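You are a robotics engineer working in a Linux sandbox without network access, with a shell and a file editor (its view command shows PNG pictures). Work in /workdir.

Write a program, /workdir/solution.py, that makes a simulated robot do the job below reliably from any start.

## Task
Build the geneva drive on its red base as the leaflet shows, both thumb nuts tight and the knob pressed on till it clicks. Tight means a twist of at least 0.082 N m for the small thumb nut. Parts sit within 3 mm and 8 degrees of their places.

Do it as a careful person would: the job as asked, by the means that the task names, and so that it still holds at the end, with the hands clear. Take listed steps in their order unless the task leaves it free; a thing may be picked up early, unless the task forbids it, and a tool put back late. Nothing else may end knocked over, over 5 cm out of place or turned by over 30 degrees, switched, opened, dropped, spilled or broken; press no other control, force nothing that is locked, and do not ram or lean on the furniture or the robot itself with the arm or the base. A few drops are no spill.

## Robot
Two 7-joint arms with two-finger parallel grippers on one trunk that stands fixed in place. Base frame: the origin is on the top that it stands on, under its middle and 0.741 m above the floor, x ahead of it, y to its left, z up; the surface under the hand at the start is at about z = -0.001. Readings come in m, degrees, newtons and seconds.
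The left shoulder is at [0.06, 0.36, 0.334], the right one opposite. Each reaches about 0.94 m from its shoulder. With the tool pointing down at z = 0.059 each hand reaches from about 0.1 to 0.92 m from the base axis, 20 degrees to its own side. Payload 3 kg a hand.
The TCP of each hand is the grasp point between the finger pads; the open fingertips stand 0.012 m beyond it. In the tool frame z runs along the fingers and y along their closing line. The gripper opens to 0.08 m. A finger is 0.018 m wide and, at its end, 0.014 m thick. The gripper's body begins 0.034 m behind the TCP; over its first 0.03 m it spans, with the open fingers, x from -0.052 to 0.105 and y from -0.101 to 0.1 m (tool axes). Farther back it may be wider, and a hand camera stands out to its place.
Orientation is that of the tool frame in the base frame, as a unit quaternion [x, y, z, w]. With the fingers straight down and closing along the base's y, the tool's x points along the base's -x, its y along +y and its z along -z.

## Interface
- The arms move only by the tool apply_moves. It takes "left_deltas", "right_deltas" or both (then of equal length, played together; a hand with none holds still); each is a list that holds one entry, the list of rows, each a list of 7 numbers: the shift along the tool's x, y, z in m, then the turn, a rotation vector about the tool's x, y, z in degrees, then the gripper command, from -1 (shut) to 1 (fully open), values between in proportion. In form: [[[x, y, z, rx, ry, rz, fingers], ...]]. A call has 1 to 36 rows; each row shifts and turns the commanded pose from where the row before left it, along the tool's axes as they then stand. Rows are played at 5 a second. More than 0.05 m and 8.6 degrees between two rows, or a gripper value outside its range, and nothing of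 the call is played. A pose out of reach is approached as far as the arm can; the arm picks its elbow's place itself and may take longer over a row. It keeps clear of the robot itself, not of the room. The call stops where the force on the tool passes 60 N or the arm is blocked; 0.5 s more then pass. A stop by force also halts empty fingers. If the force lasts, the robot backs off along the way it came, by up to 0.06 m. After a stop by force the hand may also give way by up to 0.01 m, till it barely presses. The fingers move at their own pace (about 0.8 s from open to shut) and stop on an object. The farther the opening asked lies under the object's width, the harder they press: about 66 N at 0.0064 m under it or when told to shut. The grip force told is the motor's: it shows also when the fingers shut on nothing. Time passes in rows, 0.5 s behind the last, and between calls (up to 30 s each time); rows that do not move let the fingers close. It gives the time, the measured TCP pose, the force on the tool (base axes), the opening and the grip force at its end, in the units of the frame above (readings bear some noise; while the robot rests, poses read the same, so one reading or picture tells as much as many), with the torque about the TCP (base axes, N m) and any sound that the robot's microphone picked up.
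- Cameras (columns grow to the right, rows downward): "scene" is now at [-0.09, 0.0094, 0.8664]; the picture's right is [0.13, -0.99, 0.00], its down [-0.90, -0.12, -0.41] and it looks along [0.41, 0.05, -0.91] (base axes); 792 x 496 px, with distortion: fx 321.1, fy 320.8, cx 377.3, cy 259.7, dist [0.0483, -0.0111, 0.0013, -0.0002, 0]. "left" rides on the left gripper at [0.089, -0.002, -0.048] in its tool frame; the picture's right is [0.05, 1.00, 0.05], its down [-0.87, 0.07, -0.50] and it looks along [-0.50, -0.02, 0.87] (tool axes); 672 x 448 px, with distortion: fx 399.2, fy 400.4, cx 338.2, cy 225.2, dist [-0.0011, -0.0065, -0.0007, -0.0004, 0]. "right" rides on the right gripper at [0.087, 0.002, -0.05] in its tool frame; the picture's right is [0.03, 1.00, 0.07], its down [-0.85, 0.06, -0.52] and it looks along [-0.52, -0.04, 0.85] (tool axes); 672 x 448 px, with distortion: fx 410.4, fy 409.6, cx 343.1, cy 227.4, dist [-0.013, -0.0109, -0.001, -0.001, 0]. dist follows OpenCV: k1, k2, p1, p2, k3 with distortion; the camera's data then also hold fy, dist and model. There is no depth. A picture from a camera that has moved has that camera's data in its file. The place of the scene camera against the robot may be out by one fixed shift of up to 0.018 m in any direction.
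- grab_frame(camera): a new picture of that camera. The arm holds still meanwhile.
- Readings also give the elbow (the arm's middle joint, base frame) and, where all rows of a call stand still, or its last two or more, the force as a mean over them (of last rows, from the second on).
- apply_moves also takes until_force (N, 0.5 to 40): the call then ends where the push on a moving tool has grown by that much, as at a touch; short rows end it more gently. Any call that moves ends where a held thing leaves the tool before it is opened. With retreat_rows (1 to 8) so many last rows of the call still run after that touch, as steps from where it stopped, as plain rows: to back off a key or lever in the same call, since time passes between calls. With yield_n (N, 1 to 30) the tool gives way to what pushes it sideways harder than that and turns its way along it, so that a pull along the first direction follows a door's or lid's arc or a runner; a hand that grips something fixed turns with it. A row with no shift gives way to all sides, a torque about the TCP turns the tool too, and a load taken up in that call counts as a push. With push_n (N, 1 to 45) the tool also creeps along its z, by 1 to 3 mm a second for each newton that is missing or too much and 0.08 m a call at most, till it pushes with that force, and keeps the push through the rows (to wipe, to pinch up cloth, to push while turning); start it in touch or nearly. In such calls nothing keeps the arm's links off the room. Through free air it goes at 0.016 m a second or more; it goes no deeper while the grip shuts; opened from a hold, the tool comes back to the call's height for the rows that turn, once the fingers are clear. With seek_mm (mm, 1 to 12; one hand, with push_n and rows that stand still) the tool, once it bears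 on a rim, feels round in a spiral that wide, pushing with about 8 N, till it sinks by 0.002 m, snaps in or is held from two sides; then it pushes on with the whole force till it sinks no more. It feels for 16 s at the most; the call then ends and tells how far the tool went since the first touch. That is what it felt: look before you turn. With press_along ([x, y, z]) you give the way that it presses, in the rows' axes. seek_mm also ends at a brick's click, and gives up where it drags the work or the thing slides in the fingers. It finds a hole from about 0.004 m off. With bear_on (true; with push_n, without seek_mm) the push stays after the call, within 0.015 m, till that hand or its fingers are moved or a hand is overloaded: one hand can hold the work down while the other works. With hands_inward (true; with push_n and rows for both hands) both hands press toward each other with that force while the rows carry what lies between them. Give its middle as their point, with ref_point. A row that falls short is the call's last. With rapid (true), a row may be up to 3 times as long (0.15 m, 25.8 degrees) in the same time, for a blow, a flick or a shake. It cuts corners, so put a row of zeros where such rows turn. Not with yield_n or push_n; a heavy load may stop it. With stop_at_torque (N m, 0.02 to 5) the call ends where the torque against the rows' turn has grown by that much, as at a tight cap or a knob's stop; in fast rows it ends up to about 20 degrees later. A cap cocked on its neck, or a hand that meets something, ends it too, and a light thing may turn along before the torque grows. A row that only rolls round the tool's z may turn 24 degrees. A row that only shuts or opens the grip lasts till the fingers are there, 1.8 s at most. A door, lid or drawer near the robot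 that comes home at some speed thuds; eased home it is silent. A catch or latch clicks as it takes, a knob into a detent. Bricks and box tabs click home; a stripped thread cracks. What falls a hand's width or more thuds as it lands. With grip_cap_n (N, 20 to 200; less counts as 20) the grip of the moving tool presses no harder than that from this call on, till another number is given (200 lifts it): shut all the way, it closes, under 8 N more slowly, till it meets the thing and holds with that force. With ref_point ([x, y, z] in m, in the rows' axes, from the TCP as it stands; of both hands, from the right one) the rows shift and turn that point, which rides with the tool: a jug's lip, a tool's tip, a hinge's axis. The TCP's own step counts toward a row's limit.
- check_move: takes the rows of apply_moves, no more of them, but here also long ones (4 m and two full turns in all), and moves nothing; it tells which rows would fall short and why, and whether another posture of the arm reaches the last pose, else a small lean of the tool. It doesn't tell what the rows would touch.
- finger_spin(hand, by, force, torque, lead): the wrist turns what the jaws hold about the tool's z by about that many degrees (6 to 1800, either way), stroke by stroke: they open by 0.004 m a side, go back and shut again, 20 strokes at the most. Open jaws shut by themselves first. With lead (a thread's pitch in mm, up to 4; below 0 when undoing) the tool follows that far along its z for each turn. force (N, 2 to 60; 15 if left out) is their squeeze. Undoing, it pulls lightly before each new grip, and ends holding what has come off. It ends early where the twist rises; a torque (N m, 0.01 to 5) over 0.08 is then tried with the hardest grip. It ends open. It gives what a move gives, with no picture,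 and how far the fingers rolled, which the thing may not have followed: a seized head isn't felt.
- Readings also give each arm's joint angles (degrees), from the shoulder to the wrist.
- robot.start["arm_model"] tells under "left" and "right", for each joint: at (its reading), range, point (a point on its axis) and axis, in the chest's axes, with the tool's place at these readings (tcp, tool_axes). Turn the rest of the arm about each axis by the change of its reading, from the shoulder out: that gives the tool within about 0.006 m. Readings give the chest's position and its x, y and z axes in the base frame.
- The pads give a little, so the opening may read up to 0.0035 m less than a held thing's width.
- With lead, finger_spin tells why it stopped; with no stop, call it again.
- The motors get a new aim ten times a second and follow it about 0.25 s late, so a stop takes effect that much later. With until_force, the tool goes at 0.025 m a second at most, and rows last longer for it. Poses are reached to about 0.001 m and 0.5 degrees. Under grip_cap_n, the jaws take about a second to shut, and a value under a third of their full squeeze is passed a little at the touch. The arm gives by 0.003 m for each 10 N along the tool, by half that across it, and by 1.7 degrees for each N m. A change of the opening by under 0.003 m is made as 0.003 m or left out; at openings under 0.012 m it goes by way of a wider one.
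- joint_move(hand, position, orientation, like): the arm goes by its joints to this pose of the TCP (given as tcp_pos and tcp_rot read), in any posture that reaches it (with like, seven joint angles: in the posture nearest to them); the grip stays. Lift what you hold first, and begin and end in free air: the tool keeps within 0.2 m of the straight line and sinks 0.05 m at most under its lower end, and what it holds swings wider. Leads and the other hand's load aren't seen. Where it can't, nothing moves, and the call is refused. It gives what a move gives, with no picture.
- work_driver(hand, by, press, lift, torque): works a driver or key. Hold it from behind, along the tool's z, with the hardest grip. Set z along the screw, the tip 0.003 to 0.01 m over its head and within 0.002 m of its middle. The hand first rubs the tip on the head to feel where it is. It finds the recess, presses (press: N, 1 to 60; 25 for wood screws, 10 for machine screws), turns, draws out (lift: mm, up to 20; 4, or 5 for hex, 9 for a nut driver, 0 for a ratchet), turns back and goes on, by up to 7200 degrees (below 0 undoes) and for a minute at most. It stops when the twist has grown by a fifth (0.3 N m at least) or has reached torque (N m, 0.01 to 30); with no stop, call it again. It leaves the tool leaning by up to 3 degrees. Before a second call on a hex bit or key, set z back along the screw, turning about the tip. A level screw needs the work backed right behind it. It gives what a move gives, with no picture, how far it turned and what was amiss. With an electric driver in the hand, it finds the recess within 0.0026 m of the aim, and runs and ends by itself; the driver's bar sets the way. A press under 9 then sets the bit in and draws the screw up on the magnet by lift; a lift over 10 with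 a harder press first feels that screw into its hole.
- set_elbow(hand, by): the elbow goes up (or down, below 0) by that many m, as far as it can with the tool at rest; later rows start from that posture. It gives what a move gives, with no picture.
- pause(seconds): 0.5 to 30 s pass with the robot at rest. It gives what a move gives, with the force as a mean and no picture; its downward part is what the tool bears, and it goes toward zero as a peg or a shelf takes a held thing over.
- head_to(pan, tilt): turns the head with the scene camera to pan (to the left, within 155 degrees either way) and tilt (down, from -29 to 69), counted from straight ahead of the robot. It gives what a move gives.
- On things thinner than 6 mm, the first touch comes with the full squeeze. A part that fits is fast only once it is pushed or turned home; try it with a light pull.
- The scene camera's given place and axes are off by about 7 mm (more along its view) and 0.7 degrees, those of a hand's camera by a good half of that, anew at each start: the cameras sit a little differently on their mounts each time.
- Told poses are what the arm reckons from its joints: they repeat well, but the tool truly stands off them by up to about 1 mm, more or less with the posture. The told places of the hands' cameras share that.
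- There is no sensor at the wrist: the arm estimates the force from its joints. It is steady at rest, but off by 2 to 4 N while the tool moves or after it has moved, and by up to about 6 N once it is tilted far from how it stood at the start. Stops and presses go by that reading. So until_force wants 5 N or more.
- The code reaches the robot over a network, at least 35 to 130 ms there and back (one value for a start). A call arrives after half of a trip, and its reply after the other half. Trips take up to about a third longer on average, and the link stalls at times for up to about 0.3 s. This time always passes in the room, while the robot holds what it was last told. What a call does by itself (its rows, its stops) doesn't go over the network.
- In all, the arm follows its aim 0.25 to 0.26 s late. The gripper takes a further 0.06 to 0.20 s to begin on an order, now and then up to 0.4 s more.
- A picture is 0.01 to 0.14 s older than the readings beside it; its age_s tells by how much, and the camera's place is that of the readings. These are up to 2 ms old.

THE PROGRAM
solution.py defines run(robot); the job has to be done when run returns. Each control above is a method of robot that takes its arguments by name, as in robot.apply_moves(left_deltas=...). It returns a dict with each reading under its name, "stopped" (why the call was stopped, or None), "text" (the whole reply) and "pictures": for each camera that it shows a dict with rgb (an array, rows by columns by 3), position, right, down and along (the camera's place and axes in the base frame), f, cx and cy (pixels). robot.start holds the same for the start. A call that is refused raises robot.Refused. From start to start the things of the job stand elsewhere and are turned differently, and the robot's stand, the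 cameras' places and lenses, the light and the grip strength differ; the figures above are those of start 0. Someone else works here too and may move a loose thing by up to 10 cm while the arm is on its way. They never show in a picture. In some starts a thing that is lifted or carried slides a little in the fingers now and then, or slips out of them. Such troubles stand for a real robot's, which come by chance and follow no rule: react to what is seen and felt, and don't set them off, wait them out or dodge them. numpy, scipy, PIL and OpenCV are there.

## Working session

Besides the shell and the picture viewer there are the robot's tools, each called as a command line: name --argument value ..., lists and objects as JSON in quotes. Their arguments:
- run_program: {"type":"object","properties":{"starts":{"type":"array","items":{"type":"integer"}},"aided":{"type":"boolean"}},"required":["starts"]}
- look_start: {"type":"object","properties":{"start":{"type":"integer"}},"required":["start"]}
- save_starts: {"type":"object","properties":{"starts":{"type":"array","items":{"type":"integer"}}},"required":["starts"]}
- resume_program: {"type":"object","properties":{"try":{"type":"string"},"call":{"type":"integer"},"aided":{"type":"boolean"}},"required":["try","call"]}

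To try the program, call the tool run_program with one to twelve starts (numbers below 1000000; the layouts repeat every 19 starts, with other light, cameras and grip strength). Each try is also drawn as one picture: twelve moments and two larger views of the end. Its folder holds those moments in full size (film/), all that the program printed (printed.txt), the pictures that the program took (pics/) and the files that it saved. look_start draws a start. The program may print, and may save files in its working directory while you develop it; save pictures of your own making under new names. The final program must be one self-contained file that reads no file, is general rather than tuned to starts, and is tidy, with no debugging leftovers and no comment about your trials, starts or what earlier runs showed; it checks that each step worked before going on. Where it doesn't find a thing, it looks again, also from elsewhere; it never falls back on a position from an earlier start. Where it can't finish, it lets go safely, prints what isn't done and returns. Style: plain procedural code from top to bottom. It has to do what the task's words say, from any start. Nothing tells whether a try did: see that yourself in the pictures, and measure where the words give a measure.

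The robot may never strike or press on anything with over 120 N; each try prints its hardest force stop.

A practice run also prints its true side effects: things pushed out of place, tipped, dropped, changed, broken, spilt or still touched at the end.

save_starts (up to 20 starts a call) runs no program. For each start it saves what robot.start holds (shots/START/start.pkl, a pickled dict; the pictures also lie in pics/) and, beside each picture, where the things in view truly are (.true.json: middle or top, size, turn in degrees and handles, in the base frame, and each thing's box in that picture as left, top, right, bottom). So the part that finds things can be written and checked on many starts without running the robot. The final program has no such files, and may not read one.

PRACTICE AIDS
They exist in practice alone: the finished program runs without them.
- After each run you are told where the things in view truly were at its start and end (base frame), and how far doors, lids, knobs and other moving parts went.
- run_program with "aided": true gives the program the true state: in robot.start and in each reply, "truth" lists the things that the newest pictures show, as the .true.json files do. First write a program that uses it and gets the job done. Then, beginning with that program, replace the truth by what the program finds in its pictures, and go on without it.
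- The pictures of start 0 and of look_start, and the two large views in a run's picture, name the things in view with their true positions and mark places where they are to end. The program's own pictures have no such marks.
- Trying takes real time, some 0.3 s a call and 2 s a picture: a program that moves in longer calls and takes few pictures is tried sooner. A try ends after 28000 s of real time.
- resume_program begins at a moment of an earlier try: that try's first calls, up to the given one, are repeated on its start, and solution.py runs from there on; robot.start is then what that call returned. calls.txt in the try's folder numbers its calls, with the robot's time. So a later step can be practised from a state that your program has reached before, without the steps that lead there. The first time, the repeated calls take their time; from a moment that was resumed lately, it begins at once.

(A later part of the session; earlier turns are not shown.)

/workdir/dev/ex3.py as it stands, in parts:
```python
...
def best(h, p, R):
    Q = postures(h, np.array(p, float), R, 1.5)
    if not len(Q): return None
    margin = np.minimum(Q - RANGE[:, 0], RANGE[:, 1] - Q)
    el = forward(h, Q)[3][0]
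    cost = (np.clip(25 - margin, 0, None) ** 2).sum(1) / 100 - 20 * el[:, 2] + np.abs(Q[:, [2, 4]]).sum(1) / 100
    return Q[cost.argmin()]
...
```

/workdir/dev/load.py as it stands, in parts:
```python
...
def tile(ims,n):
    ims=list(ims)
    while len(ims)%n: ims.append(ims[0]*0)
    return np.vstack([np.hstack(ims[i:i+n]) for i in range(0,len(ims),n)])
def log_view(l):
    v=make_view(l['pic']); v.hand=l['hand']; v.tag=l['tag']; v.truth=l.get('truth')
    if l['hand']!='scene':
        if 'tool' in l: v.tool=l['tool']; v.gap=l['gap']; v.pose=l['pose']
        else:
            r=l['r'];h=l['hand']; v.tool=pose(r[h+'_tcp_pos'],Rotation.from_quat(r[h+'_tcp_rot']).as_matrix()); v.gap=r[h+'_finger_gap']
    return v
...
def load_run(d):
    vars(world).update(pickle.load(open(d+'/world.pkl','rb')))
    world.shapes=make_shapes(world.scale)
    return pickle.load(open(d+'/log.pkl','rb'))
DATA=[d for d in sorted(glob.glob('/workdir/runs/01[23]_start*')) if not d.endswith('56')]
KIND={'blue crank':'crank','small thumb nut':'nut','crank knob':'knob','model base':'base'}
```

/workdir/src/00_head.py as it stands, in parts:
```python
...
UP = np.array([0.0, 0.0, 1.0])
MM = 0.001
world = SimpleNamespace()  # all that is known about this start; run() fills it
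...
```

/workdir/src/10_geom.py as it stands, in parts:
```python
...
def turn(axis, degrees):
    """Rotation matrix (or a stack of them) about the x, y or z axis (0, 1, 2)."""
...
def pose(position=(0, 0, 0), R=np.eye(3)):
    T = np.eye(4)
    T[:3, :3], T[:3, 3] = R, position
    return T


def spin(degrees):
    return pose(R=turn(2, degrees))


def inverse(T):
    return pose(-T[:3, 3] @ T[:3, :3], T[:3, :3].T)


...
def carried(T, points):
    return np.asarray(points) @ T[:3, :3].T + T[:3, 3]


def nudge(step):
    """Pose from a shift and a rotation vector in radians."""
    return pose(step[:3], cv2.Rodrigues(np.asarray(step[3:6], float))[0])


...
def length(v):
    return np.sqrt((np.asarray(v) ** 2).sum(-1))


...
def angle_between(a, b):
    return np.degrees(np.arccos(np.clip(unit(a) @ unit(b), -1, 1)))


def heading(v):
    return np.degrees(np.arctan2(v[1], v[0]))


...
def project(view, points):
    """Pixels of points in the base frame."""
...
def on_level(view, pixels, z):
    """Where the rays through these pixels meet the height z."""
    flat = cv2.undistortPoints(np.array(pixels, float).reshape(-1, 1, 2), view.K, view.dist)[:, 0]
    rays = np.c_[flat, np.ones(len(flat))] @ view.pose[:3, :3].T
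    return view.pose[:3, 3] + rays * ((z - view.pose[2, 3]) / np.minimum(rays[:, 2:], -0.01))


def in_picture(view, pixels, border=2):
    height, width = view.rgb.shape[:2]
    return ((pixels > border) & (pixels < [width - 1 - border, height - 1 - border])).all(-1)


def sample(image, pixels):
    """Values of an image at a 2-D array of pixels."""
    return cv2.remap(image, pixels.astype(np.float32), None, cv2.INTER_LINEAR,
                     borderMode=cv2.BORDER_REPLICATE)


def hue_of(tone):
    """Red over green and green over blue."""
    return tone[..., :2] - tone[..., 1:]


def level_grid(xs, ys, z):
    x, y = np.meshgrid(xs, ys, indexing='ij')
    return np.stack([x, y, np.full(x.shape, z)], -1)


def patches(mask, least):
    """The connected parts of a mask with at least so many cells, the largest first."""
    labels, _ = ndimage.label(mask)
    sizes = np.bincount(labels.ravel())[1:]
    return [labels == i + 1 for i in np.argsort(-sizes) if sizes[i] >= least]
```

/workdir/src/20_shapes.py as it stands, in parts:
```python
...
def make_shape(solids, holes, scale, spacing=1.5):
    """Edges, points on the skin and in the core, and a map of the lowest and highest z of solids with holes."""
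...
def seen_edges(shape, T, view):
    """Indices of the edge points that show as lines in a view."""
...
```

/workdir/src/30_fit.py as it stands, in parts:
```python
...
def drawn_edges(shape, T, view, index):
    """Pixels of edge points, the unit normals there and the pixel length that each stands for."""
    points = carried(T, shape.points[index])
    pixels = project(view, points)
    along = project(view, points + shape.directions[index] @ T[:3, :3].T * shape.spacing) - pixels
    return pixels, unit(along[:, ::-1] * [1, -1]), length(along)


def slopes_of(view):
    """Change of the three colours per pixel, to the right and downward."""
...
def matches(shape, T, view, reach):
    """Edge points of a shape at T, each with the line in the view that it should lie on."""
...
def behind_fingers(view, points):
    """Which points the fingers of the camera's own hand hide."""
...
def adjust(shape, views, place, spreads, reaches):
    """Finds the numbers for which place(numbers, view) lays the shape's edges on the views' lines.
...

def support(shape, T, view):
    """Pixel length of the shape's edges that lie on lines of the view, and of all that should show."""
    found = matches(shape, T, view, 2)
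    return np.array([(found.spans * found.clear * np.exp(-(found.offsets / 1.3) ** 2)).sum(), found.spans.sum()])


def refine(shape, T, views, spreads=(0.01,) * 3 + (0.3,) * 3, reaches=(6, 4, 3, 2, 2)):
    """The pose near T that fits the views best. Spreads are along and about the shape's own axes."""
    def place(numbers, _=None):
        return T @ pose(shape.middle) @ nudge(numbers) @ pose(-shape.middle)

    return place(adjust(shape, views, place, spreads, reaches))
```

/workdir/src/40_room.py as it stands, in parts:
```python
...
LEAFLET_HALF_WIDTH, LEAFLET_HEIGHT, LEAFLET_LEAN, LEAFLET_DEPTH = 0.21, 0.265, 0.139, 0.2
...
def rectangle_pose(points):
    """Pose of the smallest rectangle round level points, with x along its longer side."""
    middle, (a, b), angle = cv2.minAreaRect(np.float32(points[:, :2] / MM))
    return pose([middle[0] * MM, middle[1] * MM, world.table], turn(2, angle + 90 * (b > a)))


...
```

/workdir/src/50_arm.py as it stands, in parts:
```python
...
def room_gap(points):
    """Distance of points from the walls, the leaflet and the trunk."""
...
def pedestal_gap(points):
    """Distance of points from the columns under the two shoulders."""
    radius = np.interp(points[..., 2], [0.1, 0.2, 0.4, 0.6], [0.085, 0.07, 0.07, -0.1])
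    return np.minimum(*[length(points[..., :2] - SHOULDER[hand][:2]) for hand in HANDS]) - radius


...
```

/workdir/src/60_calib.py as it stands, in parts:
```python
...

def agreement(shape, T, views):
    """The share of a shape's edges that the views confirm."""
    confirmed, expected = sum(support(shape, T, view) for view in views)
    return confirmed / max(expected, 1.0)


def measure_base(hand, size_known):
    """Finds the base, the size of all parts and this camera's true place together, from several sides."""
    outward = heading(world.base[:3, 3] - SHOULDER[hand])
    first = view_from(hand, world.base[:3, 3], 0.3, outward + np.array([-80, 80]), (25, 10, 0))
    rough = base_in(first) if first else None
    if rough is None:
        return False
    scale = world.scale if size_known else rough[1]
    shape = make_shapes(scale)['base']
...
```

```bash
cd /workdir && cat > src/65_find.py <<'E'
# ---------------------------------------------------------------- finding the loose parts

def covered(view, shape, T, margin):
    """Mask of the pixels that a thing takes up, with a margin round it."""
    points = carried(T, np.concatenate([shape.skin, shape.core[::2]]))
    radii = (margin + shape.spacing) * view.K[0, 0] / np.maximum(length(points - view.pose[:3, 3]), 0.05)
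    mask = np.zeros(view.rgb.shape[:2], np.uint8)
    for (u, v), radius in zip(project(view, points), radii):
        cv2.circle(mask, (round(u), round(v)), round(radius), 1, -1)
    return mask > 0


def in_sight(view, points):
    """Which points are in the picture and not behind the fingers, the leaflet or the robot."""
    rays = np.linspace(points, view.pose[:3, 3], 8, endpoint=False)
    return (in_picture(view, project(view, points)) & ~behind_fingers(view, points)
            & (np.minimum(room_gap(rays), pedestal_gap(rays)) > 0).all(0))


def odd_pixels(view):
    """Mask of the pixels over the open table that differ from their surroundings."""
    height, width = view.rgb.shape[:2]
    pixels = np.mgrid[2:width:4, 2:height:4].T
    shown = in_sight(view, on_level(view, pixels, world.table + 0.012)).reshape(pixels.shape[:2])
    shown = cv2.resize(cv2.erode(np.uint8(shown), np.ones((3, 3))), (width, height), interpolation=cv2.INTER_NEAREST)
    window = int(0.035 * view.K[0, 0] / (view.pose[2, 3] - world.table)) * 2 + 1
    around = cv2.medianBlur(np.uint8(view.rgb), min(window, 251))
    change = cv2.GaussianBlur(view.tone, (0, 0), 1.2) - np.log(np.float32(around) + 6)
    odd = np.hypot(change.mean(2) / 0.45, length(hue_of(change)) / 0.13) > 1
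    for shape, T in model_things():
        odd &= ~covered(view, shape, T, 0.004)
    return ndimage.binary_opening(odd & (shown > 0))


def model_things():
    """Shape and pose of the base and of all that is mounted on it."""
    return [(world.shapes[kind], world.base @ seat) for kind, seat in [('base', np.eye(4))] + world.built]


def fit_board(rough, views):
    """The pose of a board from its green patch and its edges, or None."""
    grid = level_grid(*[np.arange(c - 0.24, c + 0.24, 0.004) for c in rough[:2, 3]], world.table + 0.012)
    points = grid.reshape(-1, 3)
    votes = sum(in_sight(view, points).reshape(grid.shape[:2])
                * np.sign(world.grey[view.hand][0] - 0.08 - sample(hue_of(view.tone)[..., 0], project(view, grid)))
                for view in views)
    for patch in patches(ndimage.binary_opening(ndimage.gaussian_filter(votes, 1) > 0, iterations=3), 1000)[:1]:
        shape = world.shapes['board']
        fits = [refine(shape, rectangle_pose(grid[patch]) @ spin(yaw), views, (0.01, 0.01, 1e-5, 1e-5, 1e-5, 0.1),
                       (16, 8, 4, 2)) for yaw in (0, 90)]
        T = max(fits, key=lambda T: agreement(shape, T, views))
        if agreement(shape, T, views) > 0.3:
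            return T
    return None
E
sed -i "s#d+'/world.pkl'#d+('/world2.pkl' if glob.glob(d+'/world2.pkl') else '/world.pkl')#; s#    world.shapes=make_shapes(world.scale)#    world.shapes=make_shapes(world.scale); world.built=[]; world.loose=[]#" dev/load.py
cat > /tmp/a.py <<'E'
exec(open('/workdir/dev/load.py').read())
ims=[]
for d in DATA:
    L=load_run(d); S=[log_view(l) for l in L if l['tag']=='survey']
    for v in S: v.pose=v.told@world.mount_error[v.hand]
    t0=time.time()
    B=sorted(world.boards,key=lambda b:-b[1,3])
    F=[fit_board(b,S[4*i:4*i+4]) for i,b in enumerate(B)]
    t1=time.time()
    tb={t['name']:t for v in S for t in v.truth if 'board' in t['name']}
    print(d[-2:],[(f[:2,3].round(4).tolist(),round(heading(f[:,0])%180,1).item(),round(agreement(world.shapes['board'],f,S),2).item()) for f in F],[(t['centre'],t['yaw']%180) for t in tb.values()],np.array(list(tb.values())[0]['size'])/world.scale,round(t1-t0,1))
    world.boards=F
    pickle.dump({k:v for k,v in vars(world).items() if k!='shapes'},open(d+'/world2.pkl','wb'))
    v=S[1]; m=odd_pixels(v); im=np.uint8(v.rgb[:,:,::-1]).copy(); im[m]=im[m]//2+np.uint8([127,0,127])
    ims.append(cv2.resize(im,(448,299),interpolation=cv2.INTER_AREA))
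print(time.time()-t1)
cv2.imwrite('/workdir/dev/a.png',tile(ims,3))
E
python3 /tmp/a.py
```

```text
38 [([0.3555, 0.3522], 11.9, 0.73), ([0.2199, -0.178], 153.4, 0.7)] [([0.355, 0.352, 0.006], 102.0), ([0.22, -0.178, 0.006], 63.0)] [0.2   0.22  0.012] 0.4
41 [([0.3251, 0.3167], 7.7, 0.77), ([0.3269, -0.2414], 177.4, 0.79)] [([0.326, 0.317, 0.002], 98.0), ([0.327, -0.241, 0.002], 87.0)] [0.2   0.22  0.012] 0.4
43 [([0.1642, 0.1784], 27.9, 0.62), ([0.4367, -0.2904], 30.9, 0.66)] [([0.164, 0.178, 0.005], 118.0), ([0.437, -0.29, 0.005], 121.0)] [0.2   0.22  0.012] 0.4
39 [([0.2736, 0.2571], 12.0, 0.63), ([0.3866, -0.2809], 23.7, 0.65)] [([0.273, 0.257, -0.003], 102.0), ([0.385, -0.281, -0.003], 114.0)] [0.2   0.22  0.012] 0.4
42 [([0.2831, 0.3142], 12.8, 0.65), ([0.3998, -0.2233], 10.6, 0.73)] [([0.284, 0.314, -0.001], 103.0), ([0.4, -0.223, -0.001], 101.0)] [0.2   0.22  0.012] 0.4
45 [([0.3528, 0.3396], 0.9, 0.67), ([0.3441, -0.2394], 23.2, 0.53)] [([0.353, 0.339, 0.004], 91.0), ([0.345, -0.239, 0.004], 113.0)] [0.2   0.22  0.012] 0.4
46 [([0.3029, 0.2197], 5.9, 0.74), ([0.3692, -0.3212], 1.7, 0.66)] [([0.304, 0.22, 0.002], 96.0), ([0.369, -0.321, 0.002], 91.0)] [0.2   0.219 0.012] 0.4
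48 [([0.3123, 0.2965], 179.7, 0.8), ([0.3086, -0.2451], 1.5, 0.67)] [([0.312, 0.296, 0.002], 90.0), ([0.309, -0.245, 0.002], 92.0)] [0.2   0.22  0.012] 0.4
49 [([0.362, 0.3654], 1.3, 0.72), ([0.2221, -0.1461], 178.6, 0.73)] [([0.362, 0.366, 0.001], 91.0), ([0.222, -0.146, 0.001], 89.0)] [0.2   0.22  0.012] 0.4
52 [([0.2037, 0.1667], 22.0, 0.54), ([0.349, -0.3358], 28.2, 0.76)] [([0.203, 0.167, -0.002], 112.0), ([0.348, -0.336, -0.002], 118.0)] [0.2   0.22  0.012] 0.4
54 [([0.4145, 0.2418], 167.7, 0.66), ([0.2907, -0.2498], 170.3, 0.63)] [([0.415, 0.242, -0.003], 78.0), ([0.292, -0.25, -0.003], 80.0)] [0.2   0.219 0.012] 0.4
55 [([0.3494, 0.3465], 3.9, 0.71), ([0.3473, -0.211], 172.6, 0.68)] [([0.35, 0.347, -0.003], 94.0), ([0.348, -0.211, -0.003], 82.0)] [0.201 0.222 0.012] 0.4
0.09851217269897461
```

View /workdir/dev/a.png

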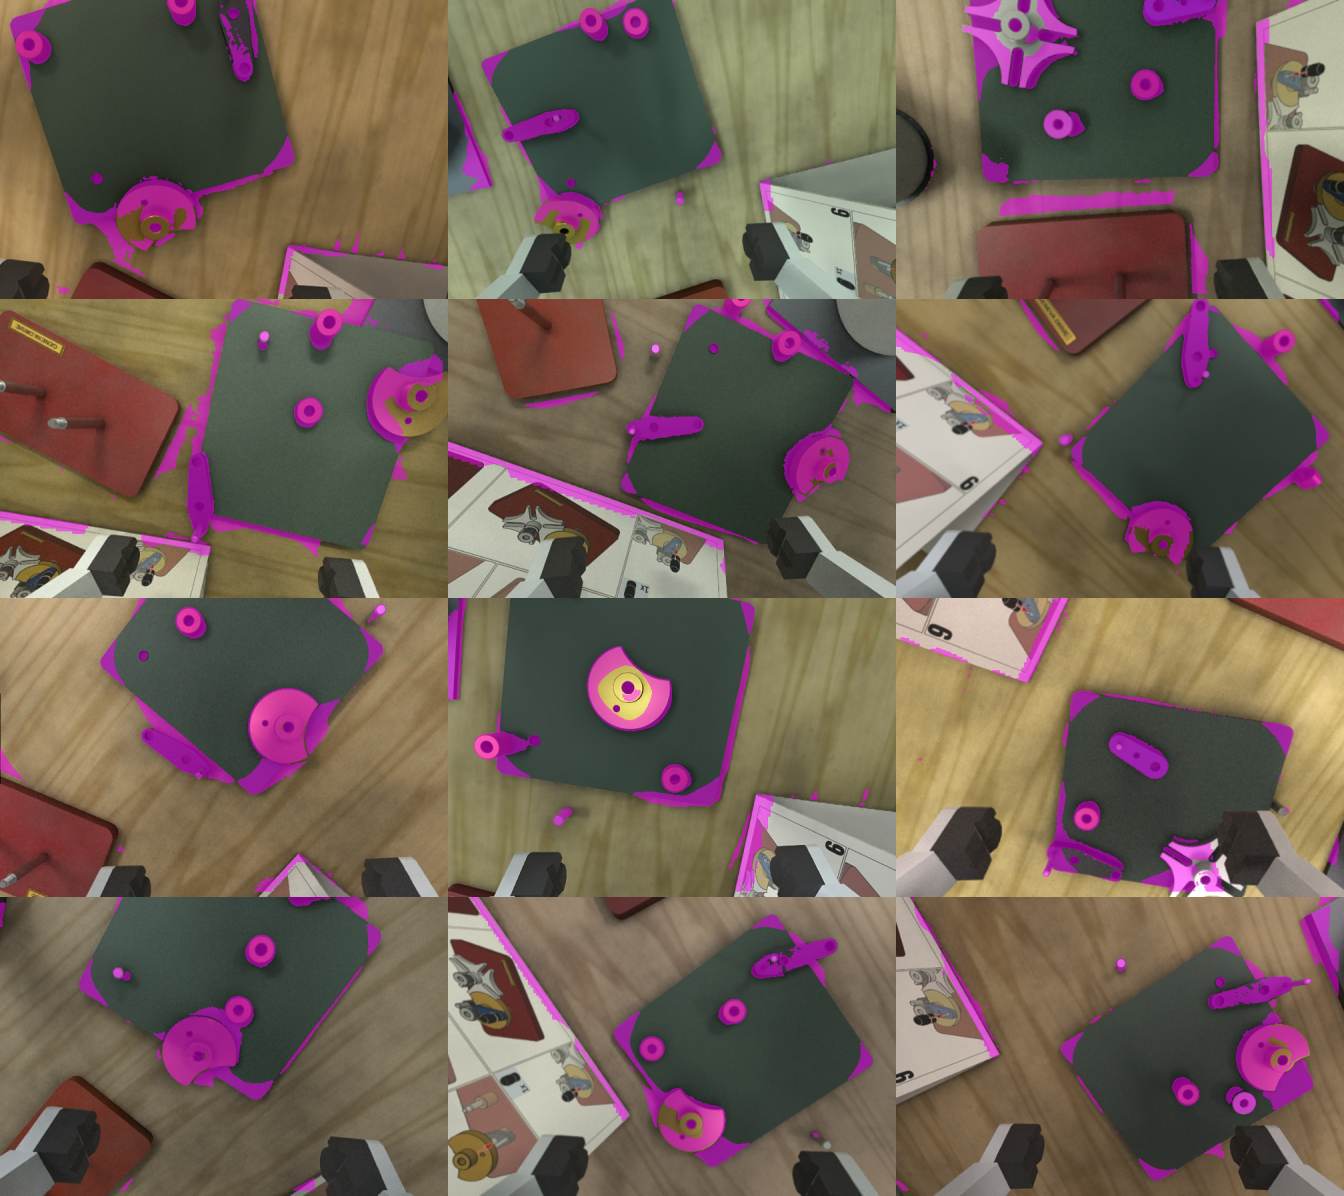

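```bash
cd /workdir && cat > /tmp/a.py <<'E'
exec(open('/workdir/dev/load.py').read())
from collections import defaultdict
C=defaultdict(list)
for d in DATA:
    L=load_run(d); S=[log_view(l) for l in L if l['tag']=='survey']
    for v in S:
        v.pose=v.told@world.mount_error[v.hand]
        b=min(world.boards,key=lambda b:length(b[:2,3]-v.pose[:2,3]))
        def col(p):
            p=p[in_sight(v,p)]
            if len(p)<8: return None
            t=sample(v.tone,project(v,p)[None])[0]
            return np.r_[np.median(hue_of(t),0)-world.grey[v.hand],np.median(t.mean(1))]
        cb=col(carried(b,world.shapes['board'].core)); C['board'].append(cb)
        g=carried(b,level_grid(*[np.arange(-0.2,0.2,0.01)]*2,0).reshape(-1,3)); g=g[np.abs(carried(inverse(b),g)).max(1)>0.13]
        cw=col(g); C['wood'].append(cw-[0,0,cb[2]]); C['wood-'].append(cw-[*world.wood,0])
        for t in v.truth:
            k=KIND.get(t['name'],t['name'])
            if k in world.shapes and (t['tilt']<5 or k=='knob'):
                s=world.shapes[k]; T=pose(t['centre'],turn(2,t['yaw']))@pose(-s.middle)
                c=col(carried(T,s.core))
                if c is not None: C[k].append(c-[0,0,cb[2]])
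for k,c in C.items(): print(k.ljust(14),len(c),*np.percentile(c,[1,10,50,90,99],axis=0).T.round(2))
E
python3 /tmp/a.py
```

```text
board          96 [-0.27 -0.22 -0.17 -0.14 -0.12] [0.02 0.03 0.07 0.11 0.13] [3.88 3.97 4.14 4.29 4.44]
wood           96 [0.04 0.07 0.12 0.14 0.17] [0.09 0.14 0.26 0.34 0.35] [0.13 0.36 0.52 0.72 0.87]
wood-          96 [-0.01 -0.01 -0.    0.    0.  ] [-0.02 -0.01 -0.    0.    0.01] [4.41 4.5  4.66 4.9  5.06]
short collar   43 [0.36 0.44 0.48 0.53 0.54] [0.23 0.29 0.48 0.56 0.85] [-0.28 -0.06  0.13  0.45  0.68]
tall collar    45 [0.33 0.41 0.46 0.53 0.54] [0.25 0.29 0.47 0.68 0.83] [-0.68 -0.53 -0.11  0.42  0.51]
drive arm      39 [-0.04 -0.03 -0.    0.01  0.07] [-0.16 -0.14 -0.09 -0.03  0.1 ] [-0.96 -0.63 -0.21  0.04  0.11]
drive pin      38 [-0.15 -0.1   0.02  0.09  0.12] [-0.04 -0.03  0.05  0.15  0.2 ] [-0.36 -0.01  0.37  0.75  0.99]
base           62 [0.42 0.5  0.63 0.71 0.75] [-0.11 -0.09  0.02  0.27  0.46] [-0.78 -0.22  0.15  0.46  0.58]
star wheel     43 [-0.04 -0.03 -0.    0.01  0.01] [-0.09 -0.06 -0.03  0.01  0.02] [0.67 0.77 1.03 1.3  1.45]
crank          40 [-0.53 -0.36 -0.27 -0.17 -0.11] [-0.6  -0.58 -0.44 -0.32 -0.22] [-0.3   0.07  0.2   0.47  0.55]
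nut            77 [-0.07 -0.04 -0.02  0.    0.01] [-0.1  -0.06 -0.02  0.03  0.06] [0.13 0.41 0.69 0.92 1.25]
knob           42 [-0.1  -0.03 -0.01  0.01  0.02] [-0.07 -0.06 -0.01  0.04  0.1 ] [-0.99 -0.57 -0.37 -0.21 -0.01]
lock cam       35 [0.09 0.12 0.15 0.26 0.28] [0.48 0.51 0.65 0.78 0.81] [-0.54  0.    0.23  0.52  0.97]
```

```bash
cd /workdir && python3 - <<'E'
p='src/30_fit.py'; s=open(p).read()
s=s[:s.index("def support(")]+'''def support(shape, T, view):
    """Pixel length of the shape's edges that lie on lines of the view, and of all that should show."""
    found = matches(shape, T, view, 2)
    return np.array([(found.spans * found.clear * np.exp(-(found.offsets / 1.3) ** 2)).sum(), found.spans.sum()])


def agreement(shape, T, views):
    """The share of a shape's edges that the views confirm."""
    confirmed, expected = sum(support(shape, T, view) for view in views)
    return confirmed / (expected + 10)


def freedom(slide=0.0, rise=0.0, tip=0.0, swing=0.0):
    """Spreads for a fit: level and upward in metres, tipping and swinging round in degrees."""
    return np.r_[slide, slide, rise, np.radians([tip, tip, swing])] + 1e-6


def refine(shape, T, views, spreads, reaches=(6, 4, 3, 2, 2), frame=None):
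    """The pose near T that fits the views best. Spreads count in a frame, by default a level one at its middle."""
    frame = pose(carried(T, shape.middle)) if frame is None else frame
    within = inverse(frame) @ T

    def place(numbers, _=None):
        return frame @ nudge(numbers) @ within

    return place(adjust(shape, views, place, spreads, reaches))
'''
open(p,'w').write(s)
p='src/60_calib.py'; s=open(p).read()
s=s[:s.index("def agreement(")]+s[s.index("def measure_base("):]
open(p,'w').write(s)
E
cat > src/65_find.py <<'E'
# ---------------------------------------------------------------- finding the loose parts

# Colours as red over green and green over blue, counted from grey.
HUES = {'green': (-0.17, 0.07), 'red': (0.63, 0.08), 'copper': (0.47, 0.48), 'brass': (0.17, 0.66),
        'blue': (-0.25, -0.4), 'plain': (0.0, -0.03)}
# Each kind's colour, the least area that it shows (mm2), the tilts at which it can rest and its symmetry.
LOOKS = {'star wheel': ('plain', 1200, (0,), 90), 'lock cam': ('brass', 1200, (0,), 360),
         'drive arm': ('plain', 500, (0,), 360), 'crank': ('blue', 400, (0,), 360),
         'short collar': ('copper', 100, (0, 90), 0), 'tall collar': ('copper', 100, (0, 90), 0),
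         'nut': ('plain', 150, (0, 45, 90, 180), 0), 'knob': ('plain', 120, (0, 88), 0),
         'drive pin': ('plain', 30, (0, 90), 0)}
BOARD_THICKNESS = 12


def model_things():
    """Shape and pose of the base and of all that is mounted on it."""
    return [(world.shapes[kind], world.base @ seat) for kind, seat in [('base', np.eye(4))] + world.built]


def covered(view, shape, T, margin):
    """Mask of the pixels that a thing takes up, with a margin round it."""
    points = carried(T, np.concatenate([shape.skin, shape.core[::2]]))
    radii = (margin + shape.spacing) * view.K[0, 0] / np.maximum(length(points - view.pose[:3, 3]), 0.05)
    mask = np.zeros(view.rgb.shape[:2], np.uint8)
    for (u, v), radius in zip(project(view, points), radii):
        cv2.circle(mask, (round(u), round(v)), round(radius), 1, -1)
    return mask > 0


def in_sight(view, points):
    """Which points are in the picture and not behind the fingers, the leaflet or the robot."""
    rays = np.linspace(points, view.pose[:3, 3], 8, endpoint=False)
    return (in_picture(view, project(view, points)) & ~behind_fingers(view, points)
            & (np.minimum(room_gap(rays), pedestal_gap(rays)) > 0).all(0))


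def coloured(view, colour):
    """Mask of the pixels over the open table that are nearest to this colour."""
    if not hasattr(view, 'colours'):
        height, width = view.rgb.shape[:2]
        pixels = np.mgrid[2:width:4, 2:height:4].T
        shown = in_sight(view, on_level(view, pixels, world.table + 0.006)).reshape(pixels.shape[:2])
        balance = np.exp(-np.cumsum(np.r_[0, -world.grey[view.hand]]))
        hue = hue_of(np.log(cv2.GaussianBlur(view.rgb, (0, 0), 1.2) * np.float32(balance / balance[1]) + 6))
        nearest = np.argmin([length(hue - np.float32(known)) for known in [*HUES.values(), world.wood]], 0)
        view.colours = np.where(np.kron(shown, np.ones((4, 4)))[:height, :width], nearest, -1)
    return view.colours == list(HUES).index(colour)


def fit_board(rough, views):
    """The pose of a board from its green patch and its edges, or None."""
    grid = level_grid(*[np.arange(c - 0.24, c + 0.24, 0.004) for c in rough[:2, 3]], world.table + 0.012)
    green = np.any([in_picture(view, project(view, grid)) & sample(np.uint8(coloured(view, 'green')), project(view, grid))
                    for view in views], 0)
    for patch in patches(ndimage.binary_opening(green, iterations=3), 1000)[:1]:
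        shape = world.shapes['board']
        fits = [refine(shape, rectangle_pose(grid[patch]) @ spin(yaw), views, freedom(0.01, swing=6), (16, 8, 4, 2))
                for yaw in (0, 90)]
        T = max(fits, key=lambda T: agreement(shape, T, views))
        if agreement(shape, T, views) > 0.3:
            return T
    return None


def board_gap(points):
    """How far points lie beside the boards; negative over a board."""
    half = np.abs(world.shapes['board'].corners[:, :2]).max(0)
    return np.min([(np.abs(carried(inverse(board), points)[..., :2]) - half).max(-1) for board in world.boards], 0)


def floors_near(point, reach):
    """The heights of the board and of the table, where they lie within reach of a point."""
    gap = board_gap(point)
    return [z for z, near in ((world.table + BOARD_THICKNESS * world.scale * MM, gap < reach),
                              (world.table, gap >= -reach)) if near]


def line_maps(view):
    """For eight directions of the normal, how clearly a line runs by each pixel."""
    if not hasattr(view, 'lines'):
        du, dv = slopes_of(view)
        faint = 3 * view.grain + 0.025 * view.brightness
        power = [((du * np.float32(np.cos(a)) + dv * np.float32(np.sin(a))) ** 2).sum(2) for a in np.arange(8) * np.pi / 8]
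        view.lines = np.stack([cv2.dilate(power[i] / (power[i] + faint ** 2 + 4 * power[i - 4]), None) for i in range(8)])
    return view.lines


def resting(shape, R, view, pixel, floor):
    """Pose of a shape with these axes that lies on a floor with its middle at a pixel."""
    height = -((shape.corners - shape.middle) @ R[2]).min()
    return pose(on_level(view, pixel, floor + height)[0], R) @ pose(-shape.middle)


def rest_turns(kind):
    _, _, tilts, symmetry = LOOKS[kind]
    return [turn(2, yaw) @ turn(0, tilt) for tilt in tilts
            for yaw in (range(0, 360, 20) if tilt % 180 else range(0, max(symmetry, 1), 10))]


def guesses(kind, view, spots, count):
    """The likeliest axes of a part, each with the one of these pixels at which it has its middle."""
    shape, lines, mask = world.shapes[kind], line_maps(view), coloured(view, LOOKS[kind][0])
    middle, last = spots.mean(0), np.array(mask.shape[::-1]) - 1
    floor = np.mean(floors_near(on_level(view, middle, world.table + 0.02)[0], 0.01))
    found = []
    for R in rest_turns(kind):
        T = resting(shape, R, view, middle, floor)
        index = seen_edges(shape, T, view)
        rim, normals, spans = drawn_edges(shape, T, view, index[::len(index) // 80 + 1])
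        bins = np.rint(heading(normals.T) / 22.5).astype(int) % 8
        core = project(view, carried(T, shape.core[::len(shape.core) // 25 + 1]))
        (u, v), (cu, cv) = (np.clip(np.rint(pixels - middle).astype(int)[:, None] + spots, 0, last).T for pixels in (rim, core))
        score = lines[bins, v, u] @ spans / spans.sum() + 0.3 * mask[cv, cu].mean(1)
        found.append((score.max(), R, spots[score.argmax()]))
    found.sort(key=lambda guess: -guess[0])
    return [(R, spot) for score, R, spot in found[:count] if score > max(0.6, found[0][0] - 0.12)]


def as_part(kind, T, views):
    """A part at T with the share of its edges that is confirmed and the weight of that evidence."""
    shape = world.shapes[kind]
    confirmed, expected = sum(support(shape, T, view) for view in views)
    core = carried(T, shape.core)
    right, light = [], []
    for view in views:
        pixels = project(view, core[in_sight(view, core)]).astype(int)
        right += list(coloured(view, LOOKS[kind][0])[pixels[:, 1], pixels[:, 0]])
        light += list(view.tone[pixels[:, 1], pixels[:, 0], 1] - np.median(view.tone[::8, ::8, 1]))
    return SimpleNamespace(kind=kind, shape=shape, pose=T, share=confirmed / (expected + 10), weight=confirmed - 0.3 * expected,
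                           right=np.mean(right or [0]), light=np.median(light or [0]), n=len(views))


def identify(kinds, view, spots, views, count=4):
    """The part that best explains the views, with its middle at one of these pixels of one of them; or None."""
    tried = []
    for kind in kinds:
        shape = world.shapes[kind]
        for R, spot in guesses(kind, view, spots, count):
            point = on_level(view, spot, world.table + 0.02)
            seeing = [other for other in views if other is view or in_sight(other, point)[0]]
            for floor in floors_near(point[0], 0.01):
                T = refine(shape, resting(shape, R, view, spot, floor), seeing, freedom(0.004, 0.004, 10, 10), (6, 4, 2))
                tried.append((as_part(kind, T, seeing), seeing))
    tried.sort(key=lambda pair: -pair[0].weight)
    polished = [as_part(part.kind, refine(part.shape, part.pose, seeing, freedom(0.004, 0.004, 20, 20), (8, 6, 5, 4, 3, 2, 2)), seeing)
                for part, seeing in tried[:3]]
    return max(polished + [part for part, _ in tried[:1]], key=lambda part: part.weight, default=None)


def find_parts(views, kinds, known=()):
    """All parts of these kinds in the views, apart from those that are known."""
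    found = []
    for colour in sorted({LOOKS[kind][0] for kind in kinds}):
        masks = [ndimage.binary_opening(coloured(view, colour), iterations=2) for view in views]
        explained = model_things() + [(part.shape, part.pose) for part in [*known, *found]]
        while True:
            for mask, view in zip(masks, views):
                for shape, T in explained:
                    mask &= ~covered(view, shape, T, 0.002)
            explained = []
            blobs = [(patch.sum() * ((view.pose[2, 3] - world.table) / view.K[0, 0] / MM) ** 2, patch, mask, view)
                     for mask, view in zip(masks, views) for patch in patches(mask, 20)[:1]]
            area, patch, mask, view = max(blobs, key=lambda blob: blob[0], default=(0, None, None, None))
            fitting = [kind for kind in kinds if LOOKS[kind][0] == colour and LOOKS[kind][1] < area]
            if not fitting:
                break
            spots = np.argwhere(ndimage.binary_fill_holes(ndimage.binary_dilation(patch, iterations=8))[::2, ::2])[:, ::-1] * 2
            part = identify(fitting, view, spots, views)
            TRACE.append((colour, area, part))
            if part and part.share > 0.33:
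                found.append(part)
                explained = [(part.shape, part.pose)]
            if not explained or not (patch & covered(view, *explained[0], 0.002)).any():
                mask &= ~patch
    return found
E
cat > dev/t9.py <<'E'
exec(open('/workdir/dev/load.py').read())
for d in DATA:
    if len(sys.argv)>1 and d[-2:] not in sys.argv[1:]: continue
    L=load_run(d); S=[log_view(l) for l in L if l['tag']=='survey']
    for v in S: v.pose=v.told@world.mount_error[v.hand]
    for V in (S[:4],S[4:]):
        for v in V: v.others=[(world.shapes['board'],b) for b in world.boards]
        TRACE=[]; t0=time.time(); F=find_parts(V,list(LOOKS))
        TT=[]
        for v in V:
            for t in v.truth:
                if KIND.get(t['name'],t['name']) in LOOKS and t not in TT: TT.append(t)
        print(d[-2:],'blobs',len(TRACE),'time',round(time.time()-t0,1))
        for p in F:
            m=carried(p.pose,p.shape.middle); t=min(TT,key=lambda t:length(m-t['centre']),default=None)
            ok=t is not None and KIND.get(t['name'],t['name'])==p.kind and length(m-t['centre'])<0.006
            if ok: TT.remove(t)
            print('   ','ok ' if ok else 'BAD',p.kind.ljust(12),f'share {p.share:.2f} w {p.weight:4.0f} col {p.right:.2f} light {p.light:.2f} n {p.n} tilt {angle_between(p.pose[:3,2],UP):.0f}',*((t['tilt'],((m-t['centre'])*1000).round(1)) if ok else (m,)))
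        for t in TT: print('    MISSED',t['name'],t['centre'],t['tilt'])
E
python3 dev/t9.py 38 41
```

```text
38 blobs 10 time 7.5
    ok  lock cam     share 0.79 w 1009 col 0.98 light -0.22 n 3 tilt 16 16 [ 0.4  0.2 -0.6]
    ok  tall collar  share 0.79 w  456 col 0.28 light -0.62 n 4 tilt 0 0 [ 0.3  0.7 -1. ]
    ok  short collar share 0.85 w  447 col 0.38 light -0.22 n 4 tilt 1 0 [-0.  -0.2 -2.4]
    BAD nut          share 0.47 w   44 col 0.96 light 0.75 n 1 tilt 88 [0.069 0.275 0.012]
    BAD knob         share 0.33 w    8 col 1.00 light -0.04 n 1 tilt 88 [0.153 0.435 0.009]
    ok  drive arm    share 0.65 w  648 col 0.96 light -0.81 n 3 tilt 2 0 [-0.1  0.1 -1.1]
    ok  drive pin    share 0.64 w  107 col 0.59 light -0.23 n 2 tilt 0 0 [ 0.7  0.5 -1.2]
    MISSED star wheel [0.223, -0.088, 0.022] 0
    MISSED blue crank [0.317, -0.162, 0.022] 0
    MISSED small thumb nut [0.116, -0.136, 0.02] 0
    MISSED small thumb nut [0.108, -0.204, 0.02] 0
    MISSED crank knob [0.339, -0.382, 0.009] 89
38 blobs 35 time 19.7
    ok  crank        share 0.70 w  690 col 0.94 light -0.27 n 4 tilt 2 0 [ 0.   0.2 -0.1]
    BAD nut          share 0.50 w   55 col 1.00 light -0.15 n 1 tilt 93 [ 0.001 -0.269  0.012]
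    BAD nut          share 0.54 w   62 col 0.93 light 0.72 n 1 tilt 91 [ 0.027 -0.28   0.011]
    ok  star wheel   share 0.63 w 1820 col 0.95 light 0.32 n 4 tilt 0 0 [ 0.1 -0.1 -0.5]
    BAD nut          share 0.47 w   63 col 0.96 light -0.58 n 2 tilt 83 [ 0.148 -0.322  0.013]
    BAD nut          share 0.51 w   56 col 1.00 light -0.14 n 1 tilt 93 [ 0.014 -0.269  0.013]
    BAD nut          share 0.49 w   49 col 1.00 light -0.13 n 1 tilt 93 [ 0.028 -0.269  0.012]
    BAD nut          share 0.45 w   74 col 1.00 light -0.55 n 2 tilt 82 [ 0.148 -0.31   0.012]
    BAD nut          share 0.46 w   42 col 0.97 light 0.48 n 1 tilt 93 [ 0.041 -0.269  0.012]
    BAD nut          share 0.37 w   19 col 0.94 light 0.59 n 1 tilt 87 [ 0.053 -0.269  0.012]
    BAD nut          share 0.45 w   36 col 0.96 light -0.30 n 1 tilt 93 [ 0.082 -0.269  0.012]
    BAD nut          share 0.44 w   66 col 1.00 light -0.54 n 2 tilt 82 [ 0.148 -0.293  0.013]
    BAD nut          share 0.45 w   40 col 0.81 light -0.26 n 1 tilt 90 [0.043 0.089 0.012]
    ok  nut          share 0.64 w  252 col 0.93 light 0.20 n 3 tilt 3 0 [ 0.2 -0.2 -0.6]
    ok  nut          share 0.64 w  222 col 0.98 light 0.17 n 3 tilt 3 0 [ 0.6  0.4 -0.7]
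    BAD nut          share 0.34 w   32 col 0.30 light 0.30 n 3 tilt 46 [ 0.394 -0.176  0.016]
    BAD nut          share 0.56 w   65 col 1.00 light -0.16 n 1 tilt 93 [-0.013 -0.269  0.013]
    ok  knob         share 0.47 w   92 col 0.83 light -0.95 n 2 tilt 91 89 [-0.1 -0.5 -1. ]
    BAD nut          share 0.46 w   44 col 0.73 light -0.34 n 1 tilt 76 [0.045 0.077 0.012]
    BAD nut          share 0.58 w   59 col 0.98 light 0.74 n 1 tilt 91 [-0.002 -0.285  0.012]
    BAD drive pin    share 0.39 w   60 col 0.60 light -0.59 n 4 tilt 87 [ 0.202 -0.069  0.018]
    BAD drive pin    share 0.34 w   17 col 0.56 light 0.45 n 3 tilt 92 [ 0.401 -0.158  0.009]
    BAD drive pin    share 0.44 w   89 col 0.33 light -0.95 n 4 tilt 86 [ 0.204 -0.11   0.02 ]
    MISSED short collar [0.249, 0.401, 0.018] 0
    MISSED tall collar [0.388, 0.424, 0.023] 0
    MISSED drive arm [0.435, 0.403, 0.032] 0
    MISSED drive pin [0.277, 0.475, 0.012] 0
    MISSED lock cam [0.345, 0.235, 0.02] 16
41 blobs 13 time 11.4
    ok  lock cam     share 0.73 w  704 col 1.00 light -0.36 n 3 tilt 17 17 [-0.5  0.3 -1.5]
    ok  tall collar  share 0.79 w  429 col 0.86 light -0.86 n 4 tilt 0 0 [-0.5  0.6 -0.3]
    ok  short collar share 0.80 w  427 col 0.88 light -0.65 n 4 tilt 2 0 [-0.8  0.5 -0.7]
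    BAD drive pin    share 0.36 w   19 col 0.97 light -0.34 n 2 tilt 97 [0.146 0.446 0.   ]
    BAD drive pin    share 0.33 w   21 col 0.92 light -0.32 n 4 tilt 83 [ 0.146  0.266 -0.003]
    BAD drive pin    share 0.35 w   16 col 1.00 light -0.37 n 2 tilt 91 [0.152 0.438 0.002]
    ok  drive arm    share 0.71 w  903 col 0.96 light -1.04 n 4 tilt 0 0 [-0.3 -0.1 -0.4]
    BAD knob         share 0.34 w   12 col 0.64 light 0.32 n 1 tilt 76 [0.493 0.175 0.006]
    ok  drive pin    share 0.46 w   57 col 0.39 light -0.31 n 3 tilt 1 0 [-0.8  0.7 -0.3]
    MISSED star wheel [0.267, -0.133, 0.017] 14
    MISSED blue crank [0.257, -0.297, 0.018] 0
    MISSED small thumb nut [0.444, -0.296, 0.007] 23
    MISSED small thumb nut [0.365, -0.249, 0.017] 0
    MISSED crank knob [0.273, -0.205, 0.017] 89
41 blobs 29 time 16.0
    ok  crank        share 0.75 w  854 col 0.95 light -0.27 n 4 tilt 0 0 [ 0.1 -0.3 -0.2]
    BAD drive pin    share 0.34 w   15 col 1.00 light -0.17 n 2 tilt 86 [ 0.152 -0.274 -0.001]
    BAD drive pin    share 0.34 w   14 col 1.00 light -0.18 n 2 tilt 105 [ 0.144 -0.266 -0.001]
    BAD drive pin    share 0.36 w   12 col 1.00 light -0.70 n 1 tilt 90 [ 0.154 -0.438 -0.   ]
    BAD drive pin    share 0.35 w   15 col 1.00 light -0.17 n 2 tilt 86 [ 0.152 -0.274 -0.001]
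    BAD drive pin    share 0.35 w   15 col 1.00 light -0.17 n 2 tilt 86 [ 0.152 -0.274 -0.001]
    ok  star wheel   share 0.69 w 1795 col 0.94 light 0.16 n 4 tilt 14 14 [-0.3 -0.6 -0.3]
    BAD drive arm    share 0.35 w   42 col 0.88 light -0.33 n 2 tilt 11 [ 0.146 -0.302  0.013]
    BAD drive arm    share 0.43 w   98 col 0.48 light 0.59 n 2 tilt 43 [ 0.504 -0.017  0.014]
    BAD drive pin    share 0.45 w   35 col 0.96 light 0.56 n 2 tilt 89 [ 0.507 -0.103  0.002]
    BAD nut          share 0.45 w   29 col 0.65 light 0.36 n 1 tilt 57 [ 0.503 -0.186  0.007]
    BAD nut          share 0.38 w   20 col 0.59 light 0.25 n 1 tilt 50 [0.491 0.102 0.007]
    ok  nut          share 0.63 w  269 col 0.81 light 0.09 n 4 tilt 2 0 [-0.6 -0.  -1. ]
    ok  nut          share 0.58 w  202 col 0.81 light -0.39 n 4 tilt 21 23 [-0.4  0.1  0.1]
    ok  knob         share 0.48 w  149 col 0.85 light -0.88 n 4 tilt 88 89 [ 0.2 -0.2  0.2]
    BAD drive pin    share 0.37 w   12 col 1.00 light 0.55 n 1 tilt 86 [0.499 0.101 0.001]
    BAD nut          share 0.47 w   27 col 0.69 light 0.45 n 1 tilt 87 [ 0.517 -0.221  0.008]
    BAD nut          share 0.40 w   37 col 0.66 light 0.45 n 2 tilt 57 [ 0.501 -0.118  0.006]
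    BAD drive pin    share 0.42 w   23 col 0.88 light 0.40 n 2 tilt 94 [ 0.508 -0.174  0.006]
    BAD nut          share 0.48 w   66 col 0.62 light 0.48 n 2 tilt 56 [ 0.502 -0.128  0.007]
    BAD nut          share 0.34 w   13 col 0.56 light 0.30 n 2 tilt 51 [ 0.499 -0.098  0.008]
    BAD drive pin    share 0.44 w   31 col 0.85 light 0.55 n 2 tilt 90 [ 0.509 -0.137  0.001]
    BAD drive pin    share 0.35 w    9 col 1.00 light 0.43 n 1 tilt 90 [ 0.512 -0.217  0.001]
    BAD drive pin    share 0.41 w   20 col 0.92 light 0.53 n 2 tilt 89 [ 0.509 -0.15   0.001]
    MISSED short collar [0.38, 0.4, 0.014] 0
    MISSED tall collar [0.338, 0.406, 0.019] 0
    MISSED drive arm [0.249, 0.321, 0.028] 0
    MISSED drive pin [0.386, 0.197, 0.009] 0
    MISSED lock cam [0.248, 0.2, 0.018] 17
```

```bash
cd /workdir && cat > /tmp/a.py <<'E'
exec(open('/workdir/dev/load.py').read())
W,Hh,Ln=210,265,139
rings=np.array([[[0,-W,0],[200,-W,0],[200,W,0],[0,W,0]],[[Ln,-W,Hh],[Ln+1,-W,Hh],[Ln+1,W,Hh],[Ln,W,Hh]]],float)
tent=make_shape([rings],[],1.0,6)
for d in DATA:
    L=load_run(d); S=[log_view(l) for l in L if l['tag'] in('survey','')]
    for v in S: v.pose=v.told@world.mount_error[v.hand]
    t=[t for t in S[0].truth if 'leaflet' in t['name']][0]
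    T=pose([*t['centre'][:2],world.table],turn(2,t['yaw']+90))@pose([-t['size'][1]/2,0,0])
    D=inverse(T)@world.leaflet
    E=world.leaflet.copy(); E[2,3]=world.table
    # colour: paper just inside the rim, none just outside
    across = np.linspace(-0.95, 0.95, 24)[:, None] * [0, LEAFLET_HALF_WIDTH, 0]
    slope, side = np.array([LEAFLET_LEAN, 0, LEAFLET_HEIGHT]), np.array([0, LEAFLET_HALF_WIDTH, 0])
    fits=[refine(tent,E@pose([dx,0,0]),S,freedom(0.01,swing=2),(24,16,8,4,2)) for dx in (0,-0.015)]
    print(d[-2:],t['size'],(D[:2,3]*1000).round(),round(heading(D[:,0]),1),*[((inverse(T)@F)[:2,3].__mul__(1000).round(),round(heading((inverse(T)@F)[:,0]),1).item(),round(agreement(tent,F,S),2).item()) for F in fits])
E
python3 /tmp/a.py
```

```text
38 [0.42, 0.193, 0.265] [ 1. -5.] 0.0 (array([5., 1.]), -1.0, 0.42) (array([5., 0.]), -1.0, 0.42)
41 [0.42, 0.193, 0.265] [7. 1.] -0.0 (array([ 4., -2.]), 0.1, 0.51) (array([ 4., -2.]), 0.1, 0.51)
43 [0.42, 0.193, 0.265] [ 2. -0.] 0.0 (array([4., 0.]), 1.1, 0.46) (array([4., 0.]), 1.0, 0.47)
39 [0.42, 0.193, 0.265] [7. 1.] 0.0 (array([ 5., -1.]), 0.8, 0.43) (array([ 4., -1.]), 0.5, 0.47)
42 [0.42, 0.193, 0.265] [9. 4.] -0.0 (array([5., 2.]), 0.5, 0.35) (array([4., 2.]), 0.3, 0.37)
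45 [0.42, 0.193, 0.265] [ 8. -2.] -1.0 (array([3., 0.]), -0.6, 0.37) (array([2., 1.]), -0.0, 0.53)
46 [0.42, 0.193, 0.265] [ 4. -3.] 1.0 (array([3., 1.]), 0.1, 0.56) (array([3., 1.]), 0.1, 0.56)
48 [0.42, 0.193, 0.265] [12.  1.] 0.0 (array([10., -2.]), 0.9, 0.51) (array([ 3., -1.]), 0.4, 0.61)
49 [0.42, 0.193, 0.265] [ 8. -1.] 1.0 (array([3., 0.]), 0.5, 0.59) (array([3., 0.]), 0.5, 0.59)
52 [0.42, 0.193, 0.265] [8. 1.] 0.0 (array([8., 0.]), -1.3, 0.44) (array([ 4., -0.]), 0.1, 0.64)
54 [0.42, 0.193, 0.265] [7. 3.] 0.0 (array([ 4., -1.]), 0.2, 0.48) (array([ 4., -1.]), 0.2, 0.48)
55 [0.42, 0.193, 0.265] [5. 2.] 1.0 (array([ 4., -1.]), 0.9, 0.39) (array([ 3., -1.]), 0.4, 0.33)
```

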